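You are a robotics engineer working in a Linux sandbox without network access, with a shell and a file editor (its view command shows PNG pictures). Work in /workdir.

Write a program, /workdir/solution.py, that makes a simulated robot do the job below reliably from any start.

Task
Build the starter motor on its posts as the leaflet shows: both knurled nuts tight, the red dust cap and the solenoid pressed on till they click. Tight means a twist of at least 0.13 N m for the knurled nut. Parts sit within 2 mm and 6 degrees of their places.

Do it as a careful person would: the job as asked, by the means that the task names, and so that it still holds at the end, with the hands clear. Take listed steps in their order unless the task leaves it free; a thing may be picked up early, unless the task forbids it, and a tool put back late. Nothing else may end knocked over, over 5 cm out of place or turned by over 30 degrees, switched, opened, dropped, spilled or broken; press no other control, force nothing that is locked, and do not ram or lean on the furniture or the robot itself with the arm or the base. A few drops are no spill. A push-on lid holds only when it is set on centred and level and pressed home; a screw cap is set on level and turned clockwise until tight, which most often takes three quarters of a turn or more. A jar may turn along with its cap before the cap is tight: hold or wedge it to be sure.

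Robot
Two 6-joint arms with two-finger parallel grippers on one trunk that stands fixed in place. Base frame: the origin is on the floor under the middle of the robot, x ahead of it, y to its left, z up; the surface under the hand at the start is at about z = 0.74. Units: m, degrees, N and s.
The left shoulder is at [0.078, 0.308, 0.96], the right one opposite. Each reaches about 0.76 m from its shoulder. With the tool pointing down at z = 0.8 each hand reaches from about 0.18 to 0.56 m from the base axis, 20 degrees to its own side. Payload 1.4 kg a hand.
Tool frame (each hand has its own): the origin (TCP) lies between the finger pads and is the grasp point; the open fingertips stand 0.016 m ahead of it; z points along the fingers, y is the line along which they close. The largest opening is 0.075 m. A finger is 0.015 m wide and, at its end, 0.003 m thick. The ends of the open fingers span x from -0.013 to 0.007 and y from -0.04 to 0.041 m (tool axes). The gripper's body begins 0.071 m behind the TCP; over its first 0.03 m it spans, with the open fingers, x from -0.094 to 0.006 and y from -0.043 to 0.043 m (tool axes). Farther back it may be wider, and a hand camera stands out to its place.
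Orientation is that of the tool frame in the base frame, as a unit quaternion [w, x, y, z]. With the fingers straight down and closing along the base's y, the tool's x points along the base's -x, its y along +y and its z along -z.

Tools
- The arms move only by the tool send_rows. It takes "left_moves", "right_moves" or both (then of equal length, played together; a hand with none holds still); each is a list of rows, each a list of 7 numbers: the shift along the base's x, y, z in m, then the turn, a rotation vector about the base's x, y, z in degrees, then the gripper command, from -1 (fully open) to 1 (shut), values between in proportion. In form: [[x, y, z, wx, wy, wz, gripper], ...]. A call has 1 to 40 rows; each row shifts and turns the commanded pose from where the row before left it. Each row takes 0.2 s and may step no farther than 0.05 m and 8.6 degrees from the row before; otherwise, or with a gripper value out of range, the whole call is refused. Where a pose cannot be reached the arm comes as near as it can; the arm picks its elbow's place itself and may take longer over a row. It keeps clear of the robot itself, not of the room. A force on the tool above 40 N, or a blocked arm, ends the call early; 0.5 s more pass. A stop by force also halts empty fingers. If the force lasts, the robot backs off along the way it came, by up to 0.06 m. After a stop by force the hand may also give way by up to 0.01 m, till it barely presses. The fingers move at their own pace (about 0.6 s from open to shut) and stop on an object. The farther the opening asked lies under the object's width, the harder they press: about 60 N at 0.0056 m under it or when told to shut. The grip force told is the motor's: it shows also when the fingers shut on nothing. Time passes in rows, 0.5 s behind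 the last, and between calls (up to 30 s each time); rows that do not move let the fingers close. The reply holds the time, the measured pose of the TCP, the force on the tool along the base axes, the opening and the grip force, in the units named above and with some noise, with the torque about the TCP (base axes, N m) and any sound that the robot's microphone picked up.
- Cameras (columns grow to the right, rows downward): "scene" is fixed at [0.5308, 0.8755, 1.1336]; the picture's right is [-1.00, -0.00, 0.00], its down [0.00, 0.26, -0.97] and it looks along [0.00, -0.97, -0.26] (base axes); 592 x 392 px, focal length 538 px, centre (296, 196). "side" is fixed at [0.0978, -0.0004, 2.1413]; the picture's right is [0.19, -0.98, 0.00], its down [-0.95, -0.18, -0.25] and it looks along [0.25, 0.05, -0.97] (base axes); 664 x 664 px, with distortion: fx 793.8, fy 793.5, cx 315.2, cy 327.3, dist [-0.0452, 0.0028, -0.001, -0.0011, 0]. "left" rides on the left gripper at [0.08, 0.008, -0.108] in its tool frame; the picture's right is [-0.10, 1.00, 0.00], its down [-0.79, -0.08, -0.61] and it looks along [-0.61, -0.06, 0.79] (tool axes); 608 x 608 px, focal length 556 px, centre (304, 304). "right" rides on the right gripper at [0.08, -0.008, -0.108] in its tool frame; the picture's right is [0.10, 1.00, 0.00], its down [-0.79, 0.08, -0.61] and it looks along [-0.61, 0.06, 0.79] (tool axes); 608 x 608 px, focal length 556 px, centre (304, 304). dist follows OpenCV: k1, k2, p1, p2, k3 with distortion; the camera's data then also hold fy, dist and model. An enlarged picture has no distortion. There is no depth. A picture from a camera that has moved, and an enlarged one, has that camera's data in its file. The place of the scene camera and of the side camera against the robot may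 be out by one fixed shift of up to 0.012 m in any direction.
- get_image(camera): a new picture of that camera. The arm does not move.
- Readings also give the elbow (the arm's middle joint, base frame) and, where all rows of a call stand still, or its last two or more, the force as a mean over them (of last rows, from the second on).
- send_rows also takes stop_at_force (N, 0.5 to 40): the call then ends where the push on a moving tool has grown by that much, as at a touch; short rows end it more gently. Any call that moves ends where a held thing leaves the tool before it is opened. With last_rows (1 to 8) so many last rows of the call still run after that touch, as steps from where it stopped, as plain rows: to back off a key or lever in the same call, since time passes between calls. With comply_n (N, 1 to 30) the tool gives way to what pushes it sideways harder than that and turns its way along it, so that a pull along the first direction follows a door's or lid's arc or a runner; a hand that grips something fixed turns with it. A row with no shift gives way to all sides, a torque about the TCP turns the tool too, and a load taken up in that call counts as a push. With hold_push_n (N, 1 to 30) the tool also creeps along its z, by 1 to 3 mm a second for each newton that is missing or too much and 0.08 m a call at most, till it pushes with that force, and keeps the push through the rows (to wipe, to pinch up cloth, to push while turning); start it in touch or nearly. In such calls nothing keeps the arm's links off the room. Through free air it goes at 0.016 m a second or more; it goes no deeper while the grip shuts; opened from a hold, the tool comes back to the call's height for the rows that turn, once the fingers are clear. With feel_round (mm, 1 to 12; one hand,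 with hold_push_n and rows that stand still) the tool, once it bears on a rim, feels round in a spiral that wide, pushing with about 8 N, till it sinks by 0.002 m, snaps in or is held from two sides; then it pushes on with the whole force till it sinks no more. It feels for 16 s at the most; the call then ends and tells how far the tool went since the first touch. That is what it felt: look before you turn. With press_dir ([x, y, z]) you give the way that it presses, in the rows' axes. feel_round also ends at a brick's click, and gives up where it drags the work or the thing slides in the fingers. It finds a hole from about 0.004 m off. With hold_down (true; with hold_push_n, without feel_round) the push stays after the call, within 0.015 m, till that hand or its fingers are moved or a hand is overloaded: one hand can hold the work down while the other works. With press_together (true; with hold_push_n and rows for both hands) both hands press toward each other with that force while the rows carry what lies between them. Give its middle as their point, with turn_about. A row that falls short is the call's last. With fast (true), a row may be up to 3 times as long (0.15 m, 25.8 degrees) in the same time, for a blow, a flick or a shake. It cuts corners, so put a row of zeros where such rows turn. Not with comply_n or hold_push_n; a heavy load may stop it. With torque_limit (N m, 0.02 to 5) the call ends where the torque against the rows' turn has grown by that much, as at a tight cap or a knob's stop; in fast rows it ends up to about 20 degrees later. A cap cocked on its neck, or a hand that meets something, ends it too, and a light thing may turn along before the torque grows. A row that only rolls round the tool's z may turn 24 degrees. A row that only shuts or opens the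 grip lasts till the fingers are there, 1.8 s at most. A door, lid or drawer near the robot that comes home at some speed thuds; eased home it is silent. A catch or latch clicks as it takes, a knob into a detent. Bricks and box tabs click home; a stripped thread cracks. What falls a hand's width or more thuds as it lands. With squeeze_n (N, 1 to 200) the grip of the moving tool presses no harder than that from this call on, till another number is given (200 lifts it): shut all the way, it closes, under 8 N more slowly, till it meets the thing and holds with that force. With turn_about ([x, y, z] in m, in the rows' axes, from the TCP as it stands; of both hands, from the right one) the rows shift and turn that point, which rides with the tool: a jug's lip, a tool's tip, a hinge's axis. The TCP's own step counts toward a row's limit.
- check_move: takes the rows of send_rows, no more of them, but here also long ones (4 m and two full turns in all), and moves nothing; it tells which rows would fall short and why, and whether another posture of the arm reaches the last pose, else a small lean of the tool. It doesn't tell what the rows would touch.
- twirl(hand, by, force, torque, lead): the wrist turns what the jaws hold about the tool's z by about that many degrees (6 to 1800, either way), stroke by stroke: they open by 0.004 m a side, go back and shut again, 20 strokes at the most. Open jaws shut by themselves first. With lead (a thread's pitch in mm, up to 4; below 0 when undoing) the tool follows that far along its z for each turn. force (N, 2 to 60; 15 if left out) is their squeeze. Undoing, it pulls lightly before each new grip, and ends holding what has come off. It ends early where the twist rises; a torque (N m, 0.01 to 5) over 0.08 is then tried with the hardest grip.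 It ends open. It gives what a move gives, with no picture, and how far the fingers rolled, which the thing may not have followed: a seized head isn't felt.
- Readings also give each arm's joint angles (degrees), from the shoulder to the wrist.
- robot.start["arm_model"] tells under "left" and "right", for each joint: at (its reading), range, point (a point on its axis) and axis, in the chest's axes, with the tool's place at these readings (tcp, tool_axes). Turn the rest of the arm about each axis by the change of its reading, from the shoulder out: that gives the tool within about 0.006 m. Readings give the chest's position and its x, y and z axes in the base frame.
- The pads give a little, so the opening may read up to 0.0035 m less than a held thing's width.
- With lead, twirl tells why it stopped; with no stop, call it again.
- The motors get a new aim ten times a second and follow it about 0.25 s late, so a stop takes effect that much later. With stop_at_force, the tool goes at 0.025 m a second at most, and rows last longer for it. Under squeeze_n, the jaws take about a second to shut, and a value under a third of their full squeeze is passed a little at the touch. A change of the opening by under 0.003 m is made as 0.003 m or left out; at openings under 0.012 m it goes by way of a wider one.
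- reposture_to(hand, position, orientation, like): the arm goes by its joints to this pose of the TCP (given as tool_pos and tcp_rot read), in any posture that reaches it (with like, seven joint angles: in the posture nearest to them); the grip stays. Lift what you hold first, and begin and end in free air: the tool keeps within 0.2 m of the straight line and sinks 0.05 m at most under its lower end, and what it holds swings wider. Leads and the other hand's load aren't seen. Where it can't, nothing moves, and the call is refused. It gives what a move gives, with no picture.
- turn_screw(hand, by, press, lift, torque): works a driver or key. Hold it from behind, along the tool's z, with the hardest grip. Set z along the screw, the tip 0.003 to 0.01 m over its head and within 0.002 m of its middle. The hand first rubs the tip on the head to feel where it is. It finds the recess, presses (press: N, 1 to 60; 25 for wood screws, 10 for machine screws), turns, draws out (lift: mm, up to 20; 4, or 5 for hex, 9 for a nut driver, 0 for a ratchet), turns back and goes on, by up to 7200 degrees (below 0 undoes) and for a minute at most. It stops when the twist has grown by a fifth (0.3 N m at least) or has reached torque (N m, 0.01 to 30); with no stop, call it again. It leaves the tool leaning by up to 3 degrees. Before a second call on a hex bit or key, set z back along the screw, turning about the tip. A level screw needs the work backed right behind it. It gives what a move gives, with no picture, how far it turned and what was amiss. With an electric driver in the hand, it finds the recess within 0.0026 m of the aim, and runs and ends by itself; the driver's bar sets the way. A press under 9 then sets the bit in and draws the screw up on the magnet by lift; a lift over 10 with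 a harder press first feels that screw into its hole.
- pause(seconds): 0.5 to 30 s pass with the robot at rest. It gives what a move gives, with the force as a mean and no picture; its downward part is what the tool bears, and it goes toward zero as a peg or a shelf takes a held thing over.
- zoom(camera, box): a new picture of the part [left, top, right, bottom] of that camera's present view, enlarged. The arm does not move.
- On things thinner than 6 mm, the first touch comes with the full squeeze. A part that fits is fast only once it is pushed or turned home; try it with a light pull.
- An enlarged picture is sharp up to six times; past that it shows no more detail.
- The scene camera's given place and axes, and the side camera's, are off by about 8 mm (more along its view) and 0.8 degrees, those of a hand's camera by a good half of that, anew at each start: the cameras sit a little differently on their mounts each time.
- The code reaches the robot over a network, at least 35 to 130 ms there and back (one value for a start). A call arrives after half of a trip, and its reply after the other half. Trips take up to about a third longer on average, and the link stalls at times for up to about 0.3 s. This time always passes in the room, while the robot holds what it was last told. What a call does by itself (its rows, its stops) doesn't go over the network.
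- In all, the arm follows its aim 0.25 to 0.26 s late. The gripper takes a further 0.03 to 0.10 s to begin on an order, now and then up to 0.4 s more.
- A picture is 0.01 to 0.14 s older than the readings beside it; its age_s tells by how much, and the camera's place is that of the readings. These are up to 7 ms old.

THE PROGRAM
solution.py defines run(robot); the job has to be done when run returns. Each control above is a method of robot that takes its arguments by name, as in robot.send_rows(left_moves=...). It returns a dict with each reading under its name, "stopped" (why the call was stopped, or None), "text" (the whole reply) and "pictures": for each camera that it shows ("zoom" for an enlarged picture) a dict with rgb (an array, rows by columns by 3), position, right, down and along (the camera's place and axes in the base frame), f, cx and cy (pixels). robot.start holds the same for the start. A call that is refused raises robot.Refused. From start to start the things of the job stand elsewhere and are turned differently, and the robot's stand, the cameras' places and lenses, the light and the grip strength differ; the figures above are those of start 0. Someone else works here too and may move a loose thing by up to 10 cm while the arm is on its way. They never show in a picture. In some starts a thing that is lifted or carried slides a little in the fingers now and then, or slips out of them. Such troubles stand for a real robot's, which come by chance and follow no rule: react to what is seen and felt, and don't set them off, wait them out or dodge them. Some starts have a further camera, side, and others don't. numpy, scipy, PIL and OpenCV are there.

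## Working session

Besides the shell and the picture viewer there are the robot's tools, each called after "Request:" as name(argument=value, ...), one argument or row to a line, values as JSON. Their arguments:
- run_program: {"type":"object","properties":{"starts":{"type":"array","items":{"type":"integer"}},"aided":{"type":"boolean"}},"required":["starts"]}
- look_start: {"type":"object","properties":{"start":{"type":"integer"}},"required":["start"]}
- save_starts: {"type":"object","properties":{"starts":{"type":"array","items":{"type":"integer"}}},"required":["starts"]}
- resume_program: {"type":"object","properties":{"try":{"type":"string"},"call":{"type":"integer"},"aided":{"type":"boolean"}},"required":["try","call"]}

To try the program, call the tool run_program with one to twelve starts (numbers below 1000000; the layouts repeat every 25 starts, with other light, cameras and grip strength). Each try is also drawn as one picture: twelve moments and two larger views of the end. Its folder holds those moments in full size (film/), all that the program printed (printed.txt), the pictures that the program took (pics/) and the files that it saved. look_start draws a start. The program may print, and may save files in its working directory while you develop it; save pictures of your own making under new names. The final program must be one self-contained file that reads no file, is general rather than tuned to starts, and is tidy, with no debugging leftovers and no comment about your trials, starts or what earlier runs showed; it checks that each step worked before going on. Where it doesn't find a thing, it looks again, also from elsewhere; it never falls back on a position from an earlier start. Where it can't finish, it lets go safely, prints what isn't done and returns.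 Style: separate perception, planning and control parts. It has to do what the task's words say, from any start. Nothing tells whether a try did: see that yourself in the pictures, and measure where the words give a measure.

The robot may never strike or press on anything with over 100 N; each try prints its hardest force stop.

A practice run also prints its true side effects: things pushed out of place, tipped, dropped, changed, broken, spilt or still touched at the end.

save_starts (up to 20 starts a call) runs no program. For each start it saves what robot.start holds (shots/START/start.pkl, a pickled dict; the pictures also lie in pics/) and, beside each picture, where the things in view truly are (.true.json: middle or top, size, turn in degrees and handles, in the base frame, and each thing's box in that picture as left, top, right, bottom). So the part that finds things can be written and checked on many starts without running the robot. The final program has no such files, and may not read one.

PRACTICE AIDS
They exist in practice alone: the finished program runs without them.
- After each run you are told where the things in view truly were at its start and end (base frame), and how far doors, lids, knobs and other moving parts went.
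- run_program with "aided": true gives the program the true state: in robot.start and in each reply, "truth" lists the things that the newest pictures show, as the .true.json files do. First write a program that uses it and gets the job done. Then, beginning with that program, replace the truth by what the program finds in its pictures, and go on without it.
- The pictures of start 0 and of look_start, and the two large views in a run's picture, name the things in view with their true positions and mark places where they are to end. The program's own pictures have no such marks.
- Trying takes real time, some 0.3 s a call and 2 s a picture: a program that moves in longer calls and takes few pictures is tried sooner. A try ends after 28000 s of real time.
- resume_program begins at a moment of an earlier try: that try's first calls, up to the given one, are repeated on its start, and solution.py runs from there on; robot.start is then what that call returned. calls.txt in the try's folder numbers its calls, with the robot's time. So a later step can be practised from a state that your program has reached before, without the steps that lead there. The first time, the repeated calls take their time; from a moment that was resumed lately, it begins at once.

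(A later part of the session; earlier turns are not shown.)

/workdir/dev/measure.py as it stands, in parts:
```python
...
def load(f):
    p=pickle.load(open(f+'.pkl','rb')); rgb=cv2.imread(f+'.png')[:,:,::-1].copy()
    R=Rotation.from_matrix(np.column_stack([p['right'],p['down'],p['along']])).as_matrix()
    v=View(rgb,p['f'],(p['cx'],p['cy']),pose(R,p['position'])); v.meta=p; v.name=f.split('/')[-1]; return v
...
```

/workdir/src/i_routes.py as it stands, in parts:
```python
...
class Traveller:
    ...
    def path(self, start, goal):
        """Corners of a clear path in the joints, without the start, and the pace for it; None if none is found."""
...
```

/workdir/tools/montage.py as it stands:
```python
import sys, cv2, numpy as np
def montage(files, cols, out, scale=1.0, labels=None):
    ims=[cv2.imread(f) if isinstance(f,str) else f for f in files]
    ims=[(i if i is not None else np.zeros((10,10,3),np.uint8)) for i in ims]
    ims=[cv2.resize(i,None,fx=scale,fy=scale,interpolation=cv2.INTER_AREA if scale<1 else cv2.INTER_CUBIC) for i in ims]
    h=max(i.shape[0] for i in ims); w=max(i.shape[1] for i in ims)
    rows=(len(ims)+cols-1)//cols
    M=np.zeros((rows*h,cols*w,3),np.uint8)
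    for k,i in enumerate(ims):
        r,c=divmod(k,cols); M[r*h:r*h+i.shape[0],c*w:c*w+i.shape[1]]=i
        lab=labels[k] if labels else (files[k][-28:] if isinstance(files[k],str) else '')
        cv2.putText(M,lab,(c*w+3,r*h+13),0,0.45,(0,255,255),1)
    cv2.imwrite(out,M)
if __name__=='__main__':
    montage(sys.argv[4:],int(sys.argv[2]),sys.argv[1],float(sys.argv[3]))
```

```bash
cd /workdir && awk '$2>590 && $2<630' runs/054_start6/calls.txt | cut -c1-260 | head -30; head -3 runs/054_start6/calls.txt | cut -c1-200; grep -n "has left the hand\|too deep" runs/05[0-4]*/printed.txt runs/04[5-9]*/printed.txt | cut -c1-150
```

```text
348 590.1 s send_rows
349 591.0 s send_rows
350 592.0 s send_rows
351 593.0 s send_rows
352 595.0 s send_rows
353 596.0 s send_rows
354 597.0 s send_rows
355 603.5 s send_rows
356 604.7 s send_rows
357 608.1 s send_rows
358 609.1 s reposture_to
359 610.5 s send_rows
360 611.6 s send_rows
361 616.3 s send_rows
362 616.4 s zoom
363 619.6 s send_rows
364 623.7 s send_rows
365 623.8 s zoom
366 628.8 s send_rows
1 1.9 s send_rows
2 3.6 s send_rows
3 3.7 s get_image
runs/050_start75/printed.txt:1:Trying again, since the pinion drive has left the hand.
runs/050_start80/printed.txt:3:Trying again, since the planet gear lies too deep in the hand.
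runs/050_start90/printed.txt:1:Trying again, since the planet gear lies too deep in the hand.
runs/052_start101/printed.txt:3:Trying again, since the planet gear lies too deep in the hand.
runs/052_start103/printed.txt:2:Trying again, since the planet gear has left the hand.
runs/052_start103/printed.txt:3:Trying again, since the planet gear has left the hand.
runs/052_start106/printed.txt:4:Trying again, since the planet gear lies too deep in the hand.
runs/052_start109/printed.txt:1:Trying again, since the planet gear has left the hand.
runs/052_start111/printed.txt:1:Trying again, since the solenoid has left the hand.
runs/052_start92/printed.txt:4:Trying again, since the gear cover plate has left the hand.
runs/052_start92/printed.txt:5:Trying again, since the solenoid has left the hand.
runs/052_start95/printed.txt:1:Trying again, since the planet carrier has left the hand.
runs/052_start95/printed.txt:4:Trying again, since the solenoid has left the hand.
runs/052_start97/printed.txt:2:Trying again, since the planet gear lies too deep in the hand.
runs/054_start1/printed.txt:2:Trying again, since the planet gear lies too deep in the hand.
runs/054_start1/printed.txt:4:Trying again, since the solenoid has left the hand.
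runs/054_start4/printed.txt:1:Trying again, since the planet gear lies too deep in the hand.
runs/054_start6/printed.txt:2:Trying again, since the planet gear lies too deep in the hand.
runs/054_start6/printed.txt:3:Trying again, since the planet gear has left the hand.
runs/054_start6/printed.txt:4:Trying again, since the planet gear lies too deep in the hand.
runs/054_start6/printed.txt:5:Trying again, since the planet gear has left the hand.
runs/054_start9/printed.txt:1:Trying again, since the pinion drive has left the hand.
runs/054_start9/printed.txt:2:Trying again, since the planet gear has left the hand.
runs/054_start94/printed.txt:1:Trying again, since the planet gear lies too deep in the hand.
runs/046_start49/printed.txt:5:Trying again, since the planet gear lies too deep in the hand.
runs/046_start49/printed.txt:6:Trying again, since the planet gear lies too deep in the hand.
runs/046_start49/printed.txt:7:Trying again, since the gear cover plate has left the hand.
runs/046_start50/printed.txt:8:Trying again, since the planet gear lies too deep in the hand.
runs/046_start51/printed.txt:2:Trying again, since the planet gear lies too deep in the hand.
runs/046_start52/printed.txt:2:Trying again, since the planet gear lies too deep in the hand.
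runs/046_start53/printed.txt:2:Trying again, since the brush plate has left the hand.
runs/046_start59/printed.txt:1:Trying again, since the planet gear has left the hand.
runs/049_start59/printed.txt:1:Trying again, since the solenoid has left the hand.
runs/049_start65/printed.txt:2:Trying again, since the planet gear lies too deep in the hand.
runs/049_start65/printed.txt:3:Trying again, since the planet gear lies too deep in the hand.
runs/049_start65/printed.txt:4:Trying again, since the planet gear lies too deep in the hand.
runs/049_start65/printed.txt:5:Trying again, since the planet gear lies too deep in the hand.
runs/049_start71/printed.txt:1:Trying again, since the pinion drive has left the hand.
runs/049_start76/printed.txt:1:Trying again, since the planet gear lies too deep in the hand.
runs/049_start78/printed.txt:2:Trying again, since the planet gear lies too deep in the hand.
runs/049_start78/printed.txt:3:Trying again, since the brush plate has left the hand.
runs/049_start79/printed.txt:1:Trying again, since the planet gear has left the hand.
runs/049_start79/printed.txt:2:Trying again, since the planet gear lies too deep in the hand.
runs/049_start79/printed.txt:3:Trying again, since the planet gear lies too deep in the hand.
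runs/049_start84/printed.txt:2:Trying again, since the gear cover plate has left the hand.
runs/049_start84/printed.txt:3:Trying again, since the solenoid has left the hand.
```

```bash
cd /workdir && python3 tools/montage.py /tmp/m6.png 2 1.0 runs/054_start6/n/202_after.jpg runs/054_start6/n/203_after.jpg runs/054_start6/n/252_after.jpg runs/054_start6/n/253_after.jpg; python3 -c "
from PIL import Image; print(Image.open('/tmp/m6.png').size)"; python3 - <<'E'
import pickle
L=pickle.load(open('/workdir/runs/054_start6/log.pkl','rb'))
print(type(L),len(L))
for i,e in enumerate(L):
    if 350<=i<=357:
        print(i,[ (type(x).__name__) for x in e] if isinstance(e,(list,tuple)) else e.keys())
E
```

```text
(2432, 1216)Traceback (most recent call last):
  File "<stdin>", line 2, in <module>
ModuleNotFoundError: No module named 'f_calibration'
```

View /tmp/m6.png

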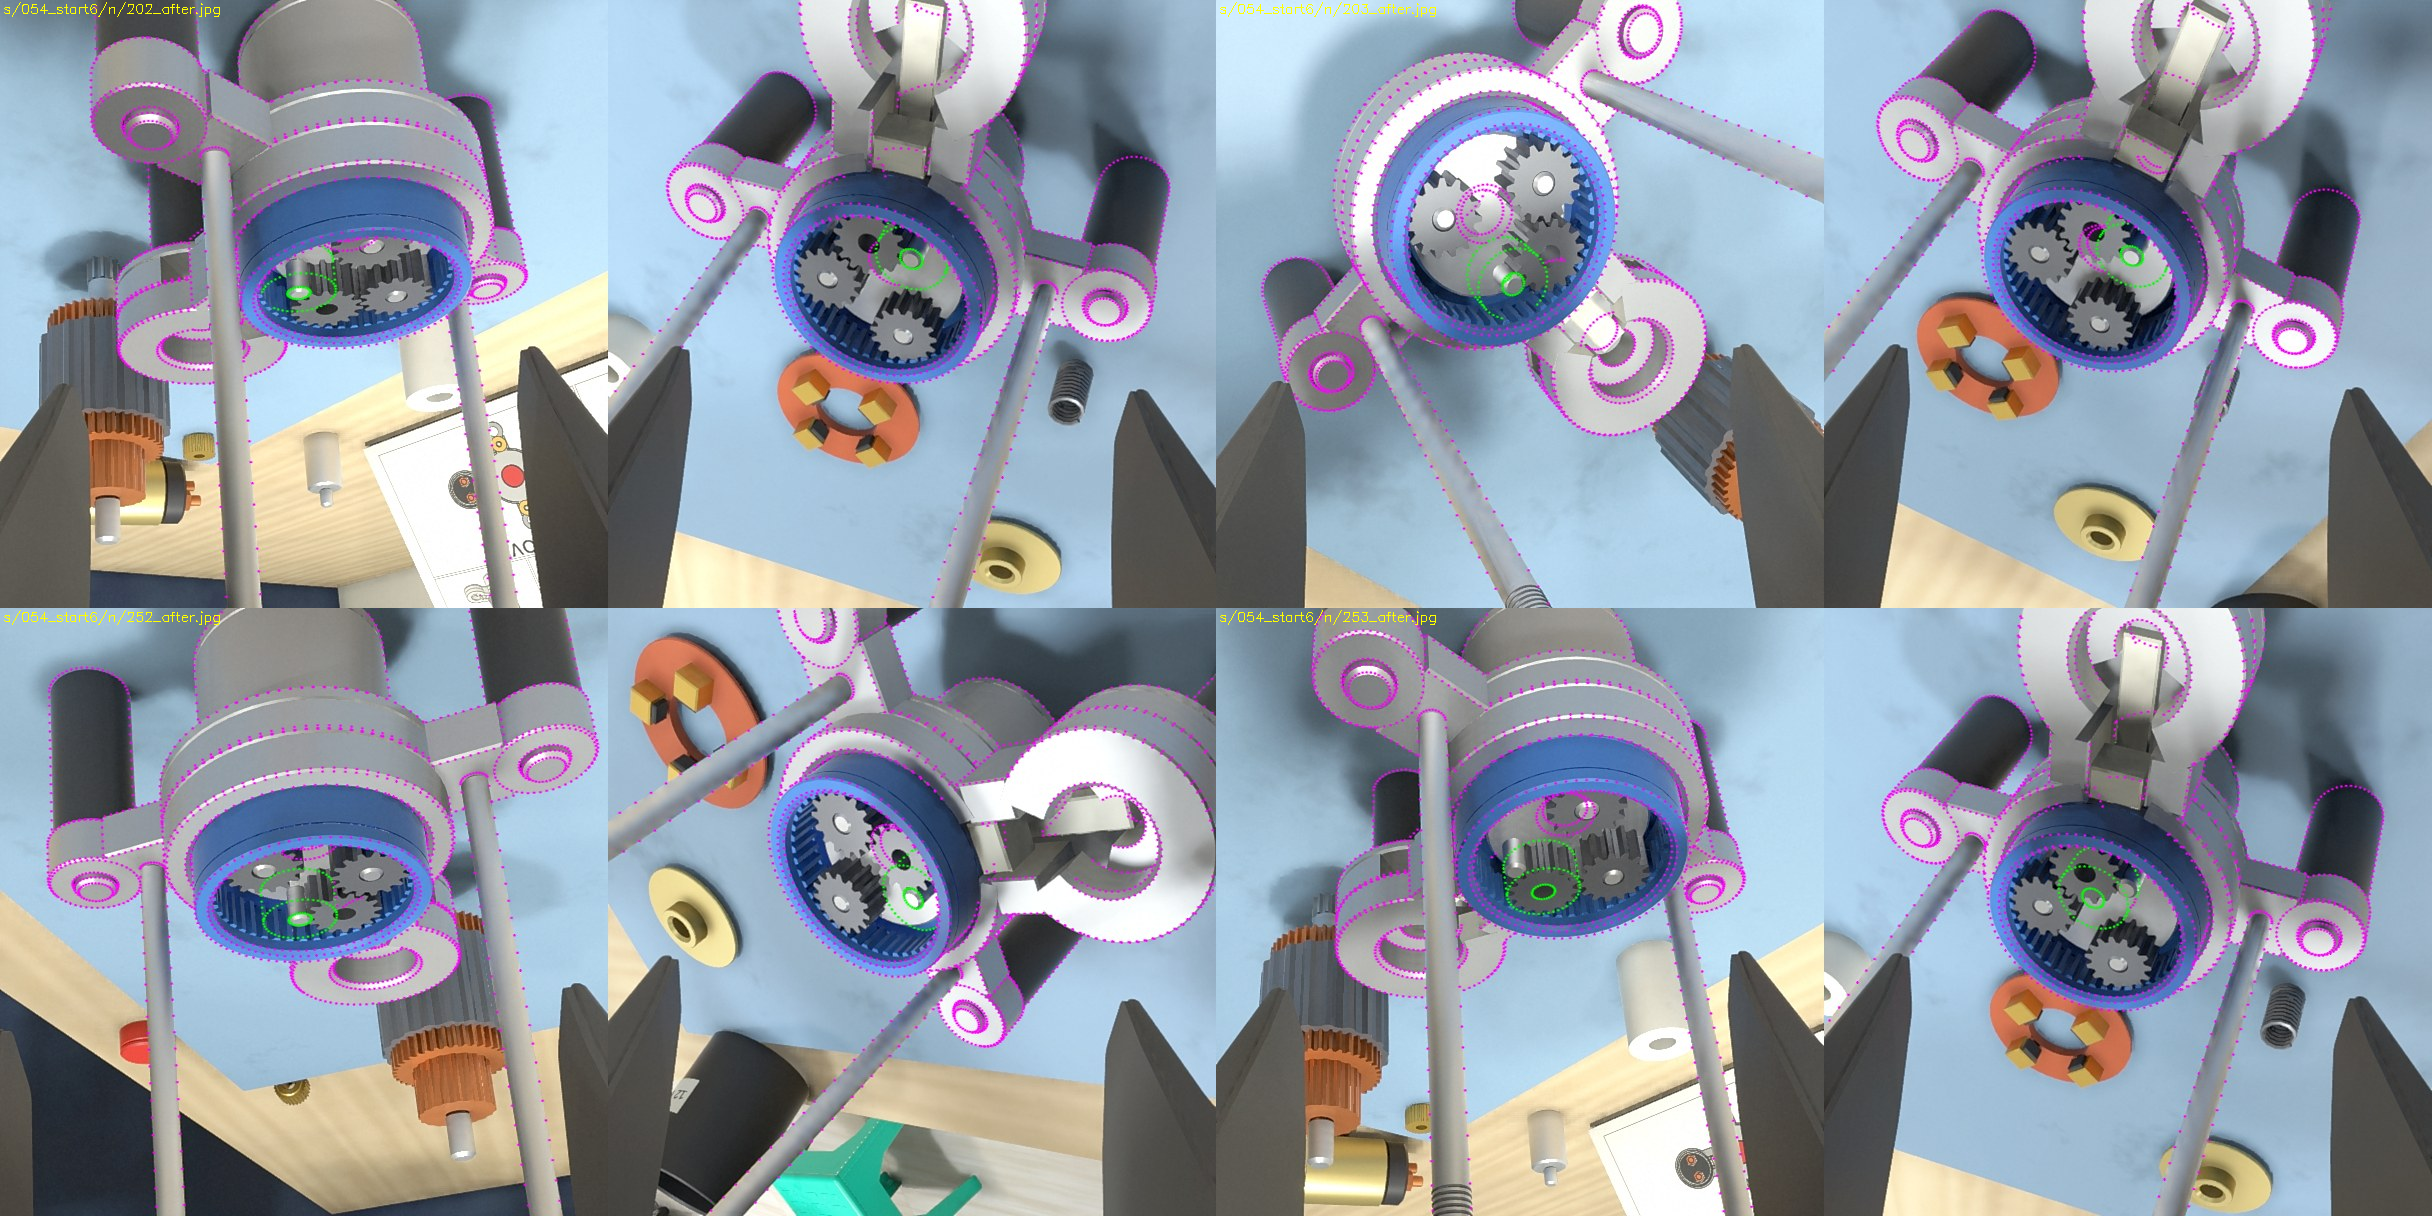

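```bash
cd /workdir && cat replay.py | head -60; python3 - <<'E'
import sys; sys.path[:0]=['/workdir/src','/workdir/dev']
import pickle, numpy as np
L=pickle.load(open('/workdir/runs/054_start6/log.pkl','rb'))
print(type(L),len(L))
e=L[0] if not isinstance(L,dict) else None
print(type(e), [type(x) for x in e] if isinstance(e,(tuple,list)) else (L.keys() if isinstance(L,dict) else e.keys()))
E
```

```text
<class 'list'> 476
<class 'dict'> dict_keys(['n', 'real', 'call', 'kw', 'reply', 'postures', 'aims'])cat: replay.py: No such file or directory
```

```bash
cd /workdir && cat src/d_parts.py src/h_grasps.py
```

```text
from c_solids import *
from collections import namedtuple

TABLE_HEIGHT, BOARD_THICKNESS = 0.74, 12 * MM
BOARD_HALF, BOARD_MIDDLE = np.array([0.15, 0.275]), np.array([24.7, -14.85, -0.8]) * MM
STUD, SEAT, PIN_CIRCLE = 38.0, -58.0, 13.5
FULL_OPENING = 75 * MM
FINGER_SECTIONS = np.array([(16, 5.4, -5.45, 2.7), (5.5, 5.6, -14.9, 4.35), (-14.5, 7.4, -28.9, 6.55),
                            (-36, 7.4, -51.4, 15.6), (-51.5, 7.4, -77.4, 22), (-54.5, 7.4, -95, 23), (-71, 7.4, -96, 25)])


def finger_shape(side):
    """A finger in the tool frame, its pad at y = 0. Each section gives z, front x, back x and thickness."""
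    outlines = [[(front, 0, z), (front, side * thick, z), (back, side * thick, z), (back, 0, z)]
                for z, front, back, thick in FINGER_SECTIONS]
    return Shape([Block(a, b, "black") for a, b in zip(outlines, outlines[1:])])


FINGERS = {side: finger_shape(side) for side in (-1, 1)}
GRIPPER_BODY = Shape([box(-95, 7, -46, 46, -91, -67, "black"), box(-93, -73, -16, 16, -112, -91, "black"),
                      Tube(29, -195, -91, "black", at=(-44, 0))])
CAMERA_BODY = Shape([box(-20, 76, -12, 12, -131, -119, "black"),
                     Block(*([(x, y, z) for x, z in ((89, -105), (104, -120), (85, -139), (70, -124))]
                             for y in (-22, 22)), "black")])


def gripper_bodies(tool, width):
    return [(FINGERS[side], tool @ pose(p=EY * side * width / 2)) for side in (-1, 1)] + [(GRIPPER_BODY, tool)]


def housing_shape():
    """The housing on its posts. Its frame is the bench frame: z up from the board along the motor's axis."""
    slot, seat_slot, seat = (-90, 27), (90, 45), (0, SEAT)
    solids = [Tube(32, 53, 63, "steel", 26.25, (0.4, 0.5, 0, 1.2), notch=slot),
              Tube(32, 43, 53, "steel", 19.75, (0.5, 0.4), notch=slot),
              Tube(26.25, 43, 54, "steel", 18.55, (0, 0, 0, 1.2), notch=slot),
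              Tube(22.4, 7.6, 43, "steel", 18.55, (1,)), Tube(18.55, 7.6, 11, "steel", 5.5),
              Tube(23, 54, 63, "steel", 11.35, (0.4, 0.4, 0, 1.2), at=seat, notch=seat_slot),
              Tube(23, 43, 54, "steel", 5.6, (0.5, 0.4), at=seat, notch=seat_slot),
              Tube(9.9, -0.8, 43, "black", at=(0, -64))]
    for k in (-1, 1):
        post = (k * 53, 0)
        solids += [Tube(2.9, 54, 170, "steel", bevels=(0, 1), at=(k * STUD, 0)), Tube(9.9, -0.8, 43, "black", at=post),
                   Tube(10.95, 43, 54, "steel", 5.4, (0.4, 0.4), at=post),
                   Tube(5, 43, 56, "steel", bevels=(0, 1), at=post),
                   box(k * 30, k * 46, -9.05, 9.05, 43, 54, "steel"), box(k * 6.6, k * 15.5, -41, -28, 43, 62.7, "steel")]
    return Shape(solids, slot=SLOT)


SLOT = box(-6.55, 6.55, -56, -16, 45, 63.5, "steel")
HOUSING = housing_shape()
BOARD_TOP = Shape([box(-150, 150, -275, 275, -1.2, -1, "board").placed(pose(p=BOARD_MIDDLE))])

# A place to grip: its width and extent along the part's axis (mm), where its middle lies in the tool's x and y
# (mm), the turns about the part's axis at which it exists (None: all round), and how the fingers are turned askew
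# to it (a rotation vector).
Hold = namedtuple("Hold", "width z0 z1 at turns skew", defaults=((0, 0), None, (0, 0, 0)))


class Kind:
    """A kind of part. period is the turn after which it looks the same (0: any); flips: the same upside down.

    sides are the headings about its axis that can be up when it lies, if it isn't round."""

    def __init__(self, name, solids, holds, grams, period=0, flips=False, squeeze=40, stands=True, lying_tilt=90, sides=()):
        self.name, self.shape, self.holds = name, Shape(solids), holds
        self.grams, self.period, self.flips, self.squeeze = grams, period, flips, squeeze
        self.stands, self.lying_tilt, self.sides = stands, lying_tilt, sides
        self.height = self.shape.skin[:, 2].max()

    def side_toward(self, up):
        """That side of the part which can be up when it lies, and is nearest to one of its directions."""
        return max(map(heading, self.sides), key=lambda side: side @ up, default=up)


def fork_solids():
    solids = [box(-12, 31.5, -4, 4, 0, 4.3, "white"), box(-0.25, 7.3, -6.1, 6.1, 4.3, 16, "white"),
              prism([(-11.8, 8.2), (-11.8, -8.2), (-15.7, -3.65), (-15.7, 3.65)], 0, 4.3, "white")]
    for k in (-1, 1):
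        solids += [prism([(-31.5, k * 15.1), (-19.5, k * 15.1), (-22.7, k * 11.6), (-31.5, k * 11.6)], 0, 4.3, "white"),
                   prism([(-19.5, k * 15.1), (-11.8, k * 8.2), (-15.7, k * 3.65), (-22.7, k * 11.6)], 0, 4.3, "white")]
    return solids


def bar(width, z0, z1, middle, angle):
    """Holds, from either side, on a bar that runs at an angle through a point."""
    return [Hold(width, z0, z1, (turn(EZ, -a) @ [*middle, 0])[:2], (a,)) for a in (angle, angle + 180)]


def walls(width, z0, z1, radius):
    return [Hold(width, z0, z1, (0, k * radius)) for k in (-1, 1)]


QUARTERS, THIRDS = (0, 90, 180, 270), (0, 120, 240)
PINION = Kind("pinion drive", [Tube(12.8, 0, 14.1, "dark", 5.2, rough=1.2), Tube(18, 14.1, 34.4, "brass", 5.2, (0.4, 0.4)),
                               Tube(11, 34.4, 41.9, "dark", 5.2, (0, 0.3, 0, 1.5))],
              [Hold(22, 34.4, 42), Hold(36, 14, 34)], 180)
FORK = Kind("shift fork", fork_solids(), bar(7.55, 4.3, 16, (3.5, 0), 90) + bar(12.2, 4.3, 16, (3.5, 0), 0), 5, period=360,
            lying_tilt=105, sides=(-102.5, 102.5))
RING = Kind("ring gear", [Tube(26, 0, 3.9, "blue", 5.2, (0.6, 0, 0, 1.6)), Tube(26, 3.9, 20, "blue", 22.2, (0, 0, 0, 1)),
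                          Tube(22.2, 3.9, 16, "blue", 21.4, outline=False)], [Hold(52, 1, 20), *walls(3.8, 5, 20, 24.1)], 55)
CARRIER = Kind("planet carrier", [Tube(5, 0, 55, "steel", bevels=(2,)), Tube(18.95, 55, 58.9, "steel", bevels=(0.6, 0.6))]
               + [Tube(2.45, 58.9, 67.1, "steel", bevels=(0, 0.6), at=heading(a)[:2] * PIN_CIRCLE) for a in THIRDS],
               [Hold(37.9, 55.3, 58.7), Hold(10, 2, 55)], 50, period=120, stands=False, lying_tilt=76)
PLANET = Kind("planet gear", [Tube(8.5, 0, 8, "dark", 2.68, rough=0.4)], [Hold(16, 0, 8)], 10, flips=True, squeeze=25)
TOOTH_PITCH = 24
TOOTHED_PLANET = Shape([Tube(7.03, 0, 8.1, "dark", 2.69)] + [Tooth((6.88, 1.05), (8.49, 0.4), 8.1, a, "dark") for a in range(0, 360, TOOTH_PITCH)])
COVER = Kind("gear cover plate", [Tube(22, 0, 3, "brass", 5.5, (1,)), Tube(26, 3, 5, "brass", 5.5, (0.3, 0.3)),
                                  Tube(10, 5, 13, "brass", 5.5, (0, 0.3, 0, 1.5))], [Hold(20, 5, 13), Hold(52, 3, 5)],
             80, lying_tilt=0)
ARMATURE = Kind("armature", [Tube(5.2, 0, 8.8, "dark", rough=0.5), Tube(5.1, 8.8, 24.3, "steel"),
                             Tube(18.7, 24.3, 32.2, "copper", rough=0.5), Tube(21.3, 32.2, 64.3, "dark", rough=0.4),
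                             Tube(18.7, 64.3, 71, "copper", rough=0.5), Tube(12.4, 71, 87, "copper", rough=0.3),
                             Tube(4, 87, 102, "steel", bevels=(0, 1.2))],
                [Hold(24.6, 71, 87), Hold(42.4, 32, 64), Hold(8, 87, 101)], 480, squeeze=60, stands=False)
LABEL = Label(30.1, 31.3, 51.6, 180, 48.25)
FRAME = Kind("field frame", [Tube(30, 0, 80, "black", 26.36, (0.4, 0.4, 1.2, 1.2)),
                             Tube(26.36, 14, 66, "black", 22.2, (0, 0, 1.2, 1.2)), LABEL],
             [Hold(60, 0, 80), *walls(3.64, 66, 80, 28.2)], 460, period=360, squeeze=60)
BRUSH_PLATE = Kind("brush plate", [Tube(26, 0, 4, "brown", 13.25, (1,)), Tube(30, 4, 6, "brown", 13.25, (0.4, 0.4))]
                   + [box(14.75, 23.75, -5, 5, 6, 14, "gold", yaw=a) for a in QUARTERS]
                   + [box(12.9, 14.75, -3.75, 3.75, 7.5, 13, "black", yaw=a) for a in QUARTERS],
                   [Hold(47.5, 6, 14, turns=QUARTERS), Hold(60, 4, 6)], 30, period=90, lying_tilt=0)
BRACKET = Kind("end bracket", [Tube(29.9, 0, 10, "steel", 26.5, (0.4, 0.3)), Tube(29.9, 10, 14, "steel", 4.26, (0.3, 0.4)),
                               Tube(9.9, 14, 24, "steel", 4.26, (0, 0.4))]
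               + [Tube(7.95, 8, 14, "steel", 3.3, (0.3, 0.3), at=(k * STUD, 0), notch=(90 + 90 * k, 40)) for k in (-1, 1)]
               + [box(k * 28, k * 33, -6.5, 6.5, 8, 14, "steel") for k in (-1, 1)],
               [Hold(20, 14, 24), Hold(60, 0, 14)], 90, period=180, lying_tilt=0)
CAP = Kind("dust cap", [Tube(13, 0, 9.5, "red", 10, (0.3, 0.2)), Tube(13, 9.5, 12, "red", 0, (0.2, 1))],
           [Hold(26, 0, 11)], 5, squeeze=20)
NUT = Kind("knurled nut", [Tube(7.05, 0, 1.9, "gold", 3.3, (0.45, 0, 0.8)), Tube(8.9, 1.9, 12, "gold", 3.3, rough=0.25)],
           [Hold(18, 1.9, 12)], 15, squeeze=25)
PLUNGER = Kind("solenoid plunger", [Tube(11, 0, 34, "steel", bevels=(1, 1.3)), Tube(3.9, 34, 45, "steel", bevels=(0, 1.2))],
               [Hold(22, 0, 33), Hold(8, 34, 44)], 60)
SPRING = Kind("return spring", [Tube(6.05, 0, 20.6, "dark", 5.05, rough=0.3)], [Hold(12.6, 0, 20.6)], 5, flips=True, squeeze=15)
SOLENOID = Kind("solenoid", [Tube(21, 0, 48, "brass", 11.35, (0.3, 0.3, 2)), Tube(20, 48, 62, "black", 0, (0, 2))]
                + [prism([heading(a)[:2] * 6.4 + (k * 10, 0) for a in range(0, 360, 60)], 62, 65.8, "copper") for k in (-1, 1)]
                + [Tube(3.4, 65.8, 72.6, "copper", at=(k * 10, 0)) for k in (-1, 1)], [Hold(42, 0, 48)], 300, period=180, squeeze=60)
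HOLDERS = Shape([Tube(13.7, -0.8, top, "white", 5.5, (0, 0.5, 0, 0.8), at=at) for at, top in (((133.2, -80.3), 40.7), ((124.5, 120.1), 20.7))])
LEAFLET = Shape([Block(*([(x + dx, y, z) for x, y, z in ((0, -210, 2), (0, 210, 2), (149, 210, 259), (149, -210, 259))]
                         for dx in (4, 0)), "white")])
KINDS = (PINION, FORK, RING, CARRIER, PLANET, COVER, ARMATURE, FRAME, BRUSH_PLATE, BRACKET, CAP, NUT, PLUNGER, SPRING,
         SOLENOID)

# A tight spot on a part's way down: the height of its foot there, the height on the part that meets the spot, the
# play (all mm), and whether the spot belongs to the step's base rather than to the housing.
Gate = namedtuple("Gate", "height lead play on_base", defaults=(False,))
# A step of the leaflet. seat: x, y, z (mm) and turn of the part in the bench frame. slide: how far above its seat
# the part is guided well enough to be let go. base: an earlier part, with play of its own, that this one goes onto.
# tilts: how the tool may lean against the part's axis. lean: how far the part is held leaning toward the motor's axis.
ANY_TILT = -180, 180
Step = namedtuple("Step", "kind seat gates slide base tilts lean", defaults=(None, ANY_TILT, 0))
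STEPS = [Step(PINION, (0, 0, 11, 0), [Gate(40, 14, 1.7)], 22),
         Step(FORK, (0, -27.8, 46, -90), [Gate(58.7, 4, 0.9), Gate(52.5, 0, 1.3)], 8),
         Step(RING, (0, 0, 54, 0), [Gate(63, 0, 2.0)], 4),
         Step(CARRIER, (0, 0, 3, 0), [Gate(58, 0, 2.2)], 36),
         *[Step(PLANET, (*heading(a)[:2] * PIN_CIRCLE, 62, 0), [Gate(74, 0, 1.5, True), Gate(70, 0, 0.9, True)], 10, CARRIER,
                (-45, -10), 7) for a in THIRDS],
         Step(COVER, (0, 0, 71, 0), [Gate(74, 0, 1.8)], 0),
         Step(ARMATURE, (0, 0, 62, 0), [Gate(84, 0, 1.6)], 0),
         Step(FRAME, (0, 0, 63, 0), [Gate(170, 0, 4), Gate(112, 14, 2.2, True), Gate(76, 0, 1.5)], 4, ARMATURE),
         Step(BRUSH_PLATE, (0, 0, 139, 45), [Gate(170, 0, 4), Gate(149, 0, 1.0, True)], 0, ARMATURE),
         Step(BRACKET, (0, 0, 145, 0), [Gate(162, 8, 1.3)], 4),
         Step(CAP, (0, 0, 160, 0), [Gate(169, 0, 1.0)], 0),
         *[Step(NUT, (k * STUD, 0, 159, 0), [Gate(170, 0, 1.2)], 0) for k in (1, -1)],
         Step(PLUNGER, (0, SEAT, 54, 0), [Gate(63, 0, 1.7)], 3),
         Step(SPRING, (0, SEAT, 88.7, 0), [Gate(99.7, 0, 1.9, True)], 4, PLUNGER),
         Step(SOLENOID, (0, SEAT, 63, 0), [Gate(110, 0, 4, True), Gate(88, 0, 2.5, True)], 0, PLUNGER)]


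def seat_pose(step):
    return pose(turn(EZ, step.seat[3]), np.array(step.seat[:3]) * MM)


def steps_of(kind):
    return [step for step in STEPS if step.kind is kind]


PLANET_SET = Shape([solid.placed(seat_pose(step)) for step in steps_of(PLANET) for solid in PLANET.shape.solids])
from g_world import *

SPIN_STEP, PAD_LENGTH = 15, 26 * MM
TYPICAL_SQUEEZE_COST = 0.3
# A planet has to stand out so far under the fingertips to catch its pin before they meet the ring's rim.
PLANET_LEAD = 4.8 * MM


def leaning_tool(azimuth, tilt):
    """Tool axes with the fingers leaning from straight down toward a heading, closing level."""
    z = heading(azimuth) * math.sin(math.radians(tilt)) - EZ * math.cos(math.radians(tilt))
    y = heading(azimuth + 90)
    return np.column_stack([cross(y, z), y, z])


def spins(turns):
    poses = np.tile(np.eye(4), (len(turns), 1, 1))
    poses[:, :3, :3] = Rotation.from_euler("z", np.reshape(turns, (-1, 1)), degrees=True).as_matrix()
    return poses


def symmetries(kind):
    """The motions that leave a part looking the same."""
    turns = spins(np.arange(0, 360, kind.period or SPIN_STEP))
    return np.concatenate([turns, end_for_end(kind) @ turns]) if kind.flips else turns


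def spun_toward(kind, T, other):
    """Of the poses in which a part looks as it does at T, the one that is turned most like another."""
    poses = T @ spins(np.arange(0, 360, kind.period or 2))
    return poses[np.einsum("nij,ij->n", poses[:, :3, :3], other[:3, :3]).argmax()]


def end_for_end(kind):
    return pose(turn(EX, 180), EZ * kind.height)


# An aim of the tool at a hold is a row of: its turn about the part's axis, its tilt, a point of its pads (mm from their
# middle, and from their tips), and the height on the part (mm) that this point is put at.
def usual_aims(kind, hold):
    span = hold.z1 - hold.z0
    heights = np.arange(hold.z0 - 4, hold.z1 + 6, 1.5) if span < 15 else np.linspace(hold.z0 + 4, hold.z1 - 4, 6)
    turns = [a for a in hold.turns or range(0, 360, SPIN_STEP) if a < (kind.period or 1)]
    aims = list(itertools.product(turns, range(-130, 141, 10), [0], [5] + [13] * (span > 11), heights))
    if kind in (NUT, SPRING):
        aims += itertools.product([0], (-140, -130, -120, 120, 130, 140), [0], [2.5], heights)
    if kind is FORK and hold.width < 10:
        aims += itertools.product(turns, [k * tilt for k in (-1, 1) for tilt in range(60, 121, 10)], [0], [2], heights)
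    if kind is PLANET:
        aims += itertools.product([0], range(-45, -9, 5), [-4.8], [0], [hold.z1 - 2.3])
    return np.array(aims, float)


def random_aims(hold, seed, count=20000):
    rng = np.random.default_rng(seed)
    turns = rng.choice(hold.turns, count) if hold.turns else rng.uniform(0, 360, count)
    return np.c_[turns, rng.uniform((-180, -4, 0.3, hold.z0 - 2), (180, 4, 9, hold.z1 + 2), (count, 4))]


def aimed_tools(hold, aims):
    """The poses of the tool, in the part's frame, for some aims at a hold."""
    turns, tilt, aside, depth, height = aims.T
    tools = np.tile(np.eye(4), (len(aims), 1, 1))
    axes = Rotation.from_rotvec(hold.skew, degrees=True) * Rotation.from_euler("ZY", np.c_[turns, 180 - tilt], degrees=True)
    tools[:, :3, :3] = axes.as_matrix()
    points = spins(turns)[:, :3, :2] @ hold.at + np.outer(height, EZ)
< truncated lines 246-343 >
...margin, 1) + 0.3 * (np.abs(q[:, 4] - 90) / 60) ** 2 + 0.1 * (q[:, 5] / 100) ** 2
    cost += (np.maximum(55 - q[:, 2], 0) / 16) ** 2
    room = trunk_gap(hand, tools)
    return np.where((margin > 4.5) & (room > 3 * MM), cost + 0.5 * (room < 18 * MM), np.inf)


# How the hand comes to a part or leaves it: the grip used, how far above the pose the part is let go, the opening,
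# the straight way of the open hand into free air, and that of the hand with the part once it has lifted it free.
Access = namedtuple("Access", "cost index lift opening way carry")


def headroom(others, shape, T):
    """How far a part has to rise from a pose to come free of any holder that it is in, and of all else close round it."""
    points = others.points.reshape(-1, 3)
    level = points * [1, 1, 0] + EZ * apply(T, shape.middle)[2]
    around = shape.hull_distance(apply(inv(T), level)) < 3 * MM
    return max(points[around, 2].max(initial=0) - apply(T, shape.skin)[:, 2].min() + 5 * MM, 10 * MM)


class Setting:
    """A part, and all that is in the way of a hand that moves it."""

    def __init__(self, world, thing):
        self.world, self.thing, self.others = world, thing, world.obstacles(without=thing)


class Site:
    """A pose of a part, and what each grip costs there. The costs are guesses until they have been checked.

    At a tight site, as on the motor, the hand keeps only a little distance from other things."""

    def __init__(self, setting, T, step=None, grips=None, tight=False):
        self.setting, self.world, self.thing, self.others = setting, setting.world, setting.thing, setting.others
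        self.T, self.up, self.step, self.grips = T, T[2, :3], step, grips or grips_of(self.thing.kind)
        self.headroom = (step.gates[0].height - step.seat[2] + 12) * MM if step else headroom(self.others, self.thing.kind.shape, T)
        self.lifts = np.unique(np.linspace(0, step.slide if step else 0, 8).round()) * MM
        if self.thing.kind is PLANET and step:
            self.lifts = self.lifts[-1:]
        self.tight = tight or self.world.on_motor(apply(T, self.thing.kind.shape.middle))
        self.least, self.margins = (0.7 * MM, (2.0, 4.0)) if self.tight else (2.5 * MM, (5.0, 9.0))
        self.checked, self.costs = {}, {hand: self.guess(hand) for hand in HANDS}

    def tools(self, rows):
        return self.T @ self.grips.tools[rows]

    def guess(self, hand):
        tools, kind = self.T @ self.grips.tools, self.thing.kind
        cost = np.full(len(tools), np.inf)
        least, most = self.step.tilts if self.step else ANY_TILT
        rows = np.flatnonzero(comes_from_above(tools) & (self.grips.tilt >= least) & (self.grips.tilt <= most))
        if self.step and kind is PLANET:
            rows = rows[self.grips.shallow[rows]]
            rows = rows[transformed(self.grips.tools[rows], gripper_points(self.grips.width[rows]))[..., 2].min(1) > PLANET_LEAD]
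        cost[rows] = reach_cost(hand, tools[rows]) * (1 + self.grips.shallow[rows])
        if self.step and kind is PLANET:
            cost += 0.06 * np.maximum(-15 - self.grips.tilt, 0)
        if not self.step and not self.grips.taken:
            rows = np.flatnonzero(np.isfinite(cost) & self.grips.shallow)
            cost[rows[~self.can_touch_down(tools[rows])]] = np.inf
        rows = np.flatnonzero(np.isfinite(cost))
        cost[rows] += 0.5 * reach_cost(hand, raised(tools[rows], EZ * self.headroom))
        above_ground = ground_clearance(self.world, tools[rows], self.grips.width[rows] + 2 * self.margins[0] * MM)
        cost[rows] += np.where(above_ground > 1.4 * MM, 2 * MM / np.maximum(above_ground, MM) - 0.05, np.inf)
        cost += 1.2 * self.world.failures_near(hand, tools)
        moment = 0.12 * kind.grams * np.abs(self.grips.contact - kind.height / 2) * math.hypot(*self.T[:2, 2])
        return cost + 1.5 * np.abs(tools[:, 2, 1]) + moment + moment ** 3 + TYPICAL_SQUEEZE_COST

    def can_touch_down(self, tools):
        """Whether the fingertips can be set on the ground round a part that lies flat, with nothing else touching."""
        world, middle = self.world, apply(self.T, self.thing.kind.shape.middle)
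        level = world.ground(middle)
        if abs(self.T[2, 2]) < 0.99 or middle[2] - level > 8 * MM or not len(tools):
            return np.zeros(len(tools), bool)
        points = transformed(tools, gripper_points(np.full(len(tools), 30 * MM)))
        sink = points[..., 2].min(1) - level
        heights = points[..., 2] - sink[:, None]
        free = (heights > world.ground(points, 7 * MM) - 0.1 * MM) & ((heights > level + MM) | (world.ground(points, -3 * MM) >= level))
        return free.all(1) & (self.others.clearance(raised(tools, -np.outer(sink, EZ)), 16 * MM, 30 * MM, enough=3 * MM) > 2 * MM)

    def best_of_groups(self, hand):
        return self.costs[hand].reshape(self.grips.groups, -1).min(1)

    def check(self, hand, group):
        """The best access with a grip of a group, or None where checking it has made it dearer."""
        rows = np.flatnonzero((self.grips.group == group) & np.isfinite(self.costs[hand]))
        rows = rows[np.argsort(self.costs[hand][rows])]
        if (hand, rows[0]) in self.checked:
            return self.checked[hand, rows[0]]
        cramped = self.others.wrist_clearance(hand, self.tools(rows)) < 2 * MM
        if cramped.any():
            self.costs[hand][rows[cramped]] = np.inf
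            return None
        rows = np.array([k for k in rows[:8] if (hand, k) not in self.checked])
        widths, shut = self.grips.width[rows], self.grips.shut[rows]
        least, margins = self.least, self.margins
        best = {}
        for lift, margin in itertools.product(self.lifts[::-1], margins):
            live = np.array([(lift, margin) == (self.lifts[-1], margins[0]) or k in best for k in rows])
            openings = np.minimum(widths[live] + 2 * margin * MM, FULL_OPENING)
            room = self.others.clearance(raised(self.tools(rows[live]), EZ * lift), shut[live], openings, enough=8 * MM)
            for k, opening, space in zip(rows[live], openings, room):
                cost = least / max(space, 1e-4) * 1.5 + 1.2 * lift / max(self.lifts[-1], 15 * MM) + 0.1 * (margin == margins[0])
                if space > least and (k not in best or cost < best[k][0]):
                    best[k] = cost, lift, opening
        for k in rows:
            crowding, *ways = self.ways_out(hand, k, *best[k][1:]) if k in best else [np.inf]
            self.costs[hand][k] += crowding + best.get(k, [0])[0] - TYPICAL_SQUEEZE_COST
            self.checked[hand, k] = Access(self.costs[hand][k], k, *best[k][1:], *ways) if crowding < np.inf else None
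        return None

    def ways_out(self, hand, index, lift, opening):
        """The cost of the ways into free air, and these ways: that of the open hand, and that of the hand with the part."""
        tool, width, shape = self.tools(index), self.grips.width[index], self.thing.kind.shape
        crowding, way = way_out(hand, raised(tool, EZ * lift), opening, [self.others, Obstacles([(shape, self.T)])])
        rising = raised_along(tool, np.outer(np.linspace(lift, self.headroom, 6)[1:], EZ))
        if way is None or self.others.clearance(rising, self.grips.shut[index], width, enough=2 * MM).min() < 0.8 * MM:
            return np.inf, None, None
        more, carry = way_out(hand, rising[-1], width, [self.others], (shape, inv(self.grips.tools[index])))
        return crowding + more, way, carry


def way_out(hand, tool, opening, obstacles, load=None):
    """The cost of the best straight way that takes a hand into free air (up, back along its fingers, or aslant), and that
    way. The farther the hand is on it, the more room it should have from the first of the obstacles."""
    closing, back = tool[:3, 1], -tool[:3, 2]
    lengths = np.array([4, 10, 18, 28, 40, 55, 70, 85, 100, 120, 140, 160]) * MM
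    aside, wanted, best = unit(cross(closing, EZ)), np.minimum(0.7 * MM + 0.1 * lengths, 7 * MM), (np.inf, None)
    for direction in [unit(EZ - closing[2] * closing), back, unit(back + EZ)] + [unit(EZ + k * aside) for k in (1, -1)]:
        tools = raised_along(tool, np.outer(lengths, direction))
        rooms = [some.clearance(tools, opening, opening, load) for some in obstacles]
        room = np.min([obstacles[0].wrist_clearance(hand, tools), *rooms], 0)
        good = np.minimum.accumulate(room) > (2.5 if load else 0.7) * MM
        good &= np.minimum.accumulate(solve_joints(hand, tools)[1]) > 3
        good &= (np.minimum.accumulate(room[::-1])[::-1] > 11 * MM) & (lengths > 25 * MM)
        if good.any():
            cost = 0.6 * max((wanted / rooms[0])[:good.argmax() + 1].max() - 1, 0)
            best = (cost, direction * lengths[good.argmax()]) if cost < best[0] - 0.2 else best
        if best[0] < 0.2:
            break
    return best


def within_reach(site, tools):
    """Which of some tool poses, in the frame of a part, either hand can take where the part lies."""
    tools = site.T @ tools
    rows = np.flatnonzero(comes_from_above(tools))
    return rows[np.isfinite(np.minimum(*(reach_cost(hand, tools[rows]) for hand in HANDS)))]


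def has_room(site, tools, width, slack=0.0):
    """Whether an open hand has room at each of some tool poses, in the frame of a part."""
    tools, shut = site.T @ tools, np.broadcast_to(width, len(tools))
    opening = shut + slack + 2 * site.margins[0] * MM
    free = ground_clearance(site.world, tools, opening) > 1.4 * MM
    if free.any():
        free[free] = site.others.clearance(tools[free], shut[free], opening[free], enough=3 * MM) > site.least
    return free


def end_grips(site, count=12000):
    """Grips on the two ends of a short, round part that lies on its side."""
    kind = site.thing.kind
    if kind not in (NUT, PLANET, CAP, SPRING, PINION) or abs(site.T[2, 2]) > 0.5:
        return []
    face = min(hold.width for hold in kind.holds) / 2 * MM
    turns, beyond, aside = np.random.default_rng(0).uniform((0, -face, -face - 5 * MM), (360, face, face + 5 * MM), (count, 3)).T
    overlap = 0.8 * face - np.hypot(np.maximum(np.abs(aside) - 5.4 * MM, 0), np.maximum(-beyond, 0))
    across = pose(np.column_stack([EY, EZ, EX]), EZ * kind.height / 2 - EX * 16 * MM)
    tools = spins(turns) @ raised_along(across, np.c_[beyond, aside, 0 * aside])
    rows = within_reach(site, tools)
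    rows = rows[(overlap[rows] > 3 * MM) & has_room(site, tools[rows], kind.height)]
    costs = 0.8 + (np.abs(aside) - beyond) / face / 2
    return [Grip(tools[k], costs[k], kind.height, kind.height / 2, 90, False) for k in rows[np.argsort(costs[rows])][:40]]


def pinched(points):
    """How wide some points (n, m, 3) in the tool frame are between the pads, their middle, and how far the two places
    that the pads meet are from facing each other."""
    x, y, z = points.transpose(2, 0, 1)
    between = (z < 16 * MM) & (x < 5.4 * MM) & (x > np.maximum(0.9 * z - 19.8 * MM, -12 * MM))
    ends = [np.where(between, side * y, -np.inf).max(1) for side in (1, -1)]
    met = [between & (side * y > end[:, None] - 0.8 * MM) for side, end in zip((1, -1), ends)]
    high, low = ((points * some[..., None]).sum(1) / np.maximum(some.sum(1), 1)[:, None] for some in met)
    return np.maximum(ends[0] + ends[1], 0), (high + low) / 2, np.hypot(*(high - low).T[::2])


def pinches(site, count=12000):
    """Grips that take a light part by whatever of it comes between the fingertips, and hold though they miss a little."""
    kind, rng, grips = site.thing.kind, np.random.default_rng(0), []
    skin = np.vstack([kind.shape.skin, kind.shape.edges()[:, :3]])
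    skin = skin[np.unique(np.round(skin / MM), axis=0, return_index=True)[1]]
    tools = np.array([pose(R, kind.shape.middle - R[:, 2] * 14 * MM) for R in Rotation.random(count, rng).as_matrix()])
    rows = within_reach(site, tools)
    tools = tools[np.resize(rows, count if len(rows) else 0)]
    tools = raised(tools, rng.choice(skin, len(tools)) - kind.shape.middle + rng.normal(0, 2 * MM, (len(tools), 3)))
    for some in np.array_split(tools, 40):
        points = localized(some, skin)
        widths, middles, skews = pinched(points)
        changes = np.ptp([pinched(points + miss * 1.2 * MM)[0] for miss in (EX, -EX, EZ, -EZ)], axis=0)
        some = raised(some, some[:, :3, 1] * middles[:, 1:2])
        costs = 1 + changes / (2 * MM) + 3 * skews / np.maximum(widths, MM)
        rows = np.flatnonzero((widths > 3 * MM) & (changes < 3 * MM) & (skews < 0.35 * widths + MM) & (middles[:, 2] > 0))
        for k in rows[has_room(site, some[rows], widths[rows], 2 * MM)]:
            grips.append(Grip(some[k], costs[k], widths[k] + 2 * MM, kind.height / 2, 90, False, 4 * MM))
    return grips and Grips(kind, sorted(grips, key=lambda grip: grip.cost)[:60])


def spare_grips(site, skews=(0,) * 8):
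    """Grips for a loose part that is hard to get at: those of very many, drawn at random, that fit where it lies.

    They may be askew about the vertical by some angles. Then the part turns into line, or is held by its corners."""
    kind, fitting = site.thing.kind, end_grips(site)
    for hold, (seed, skew) in itertools.product(kind.holds, enumerate(skews)):
        hold = hold._replace(skew=site.up * skew)
        aims, least = random_aims(hold, seed), least_contact(kind, hold) * (0.6 if site.tight and kind.grams < 12 else 1)
        tools = aimed_tools(hold, aims)
        rows = within_reach(site, tools)[:3000]
        rows = rows[pad_contact(hold, aims[rows])[0] >= least][:1500]
        rows = rows[has_room(site, tools[rows], hold.width * MM, skew_slack(hold))][:25]
        fitting += grips_at(kind, hold, aims[rows], least) if len(rows) else []
    return fitting and Grips(kind, fitting)


class InHand:
    """The start of a route for a part that a hand holds already."""

    def __init__(self, world, hand, load):
        self.setting, self.hand, self.grips, self.up = Setting(world, load), hand, load.grips(), -load.T[2, :3]

    def best_of_groups(self, hand):
        return np.array([0.0 if hand == self.hand else np.inf])

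    def check(self, hand, group):
        return True


Transfer = namedtuple("Transfer", "cost hand source target take give")


def transfer_costs(source, target):
    style = source.grips.cost.reshape(source.grips.groups, -1)[:, 0]
    return np.array([style + source.best_of_groups(hand) + target.best_of_groups(hand) for hand in HANDS])


def best_transfer(source, target, at_most=np.inf):
    """The cheapest way to carry a part from one site to another in one grip."""
    while True:
        costs = transfer_costs(source, target)
        side, group = np.unravel_index(costs.argmin(), costs.shape)
        if not costs[side, group] < at_most:
            return None
        give = target.check(HANDS[side], group)
        take = give and source.check(HANDS[side], group)
        if take:
            return Transfer(costs[side, group], HANDS[side], source, target, take, give)
```

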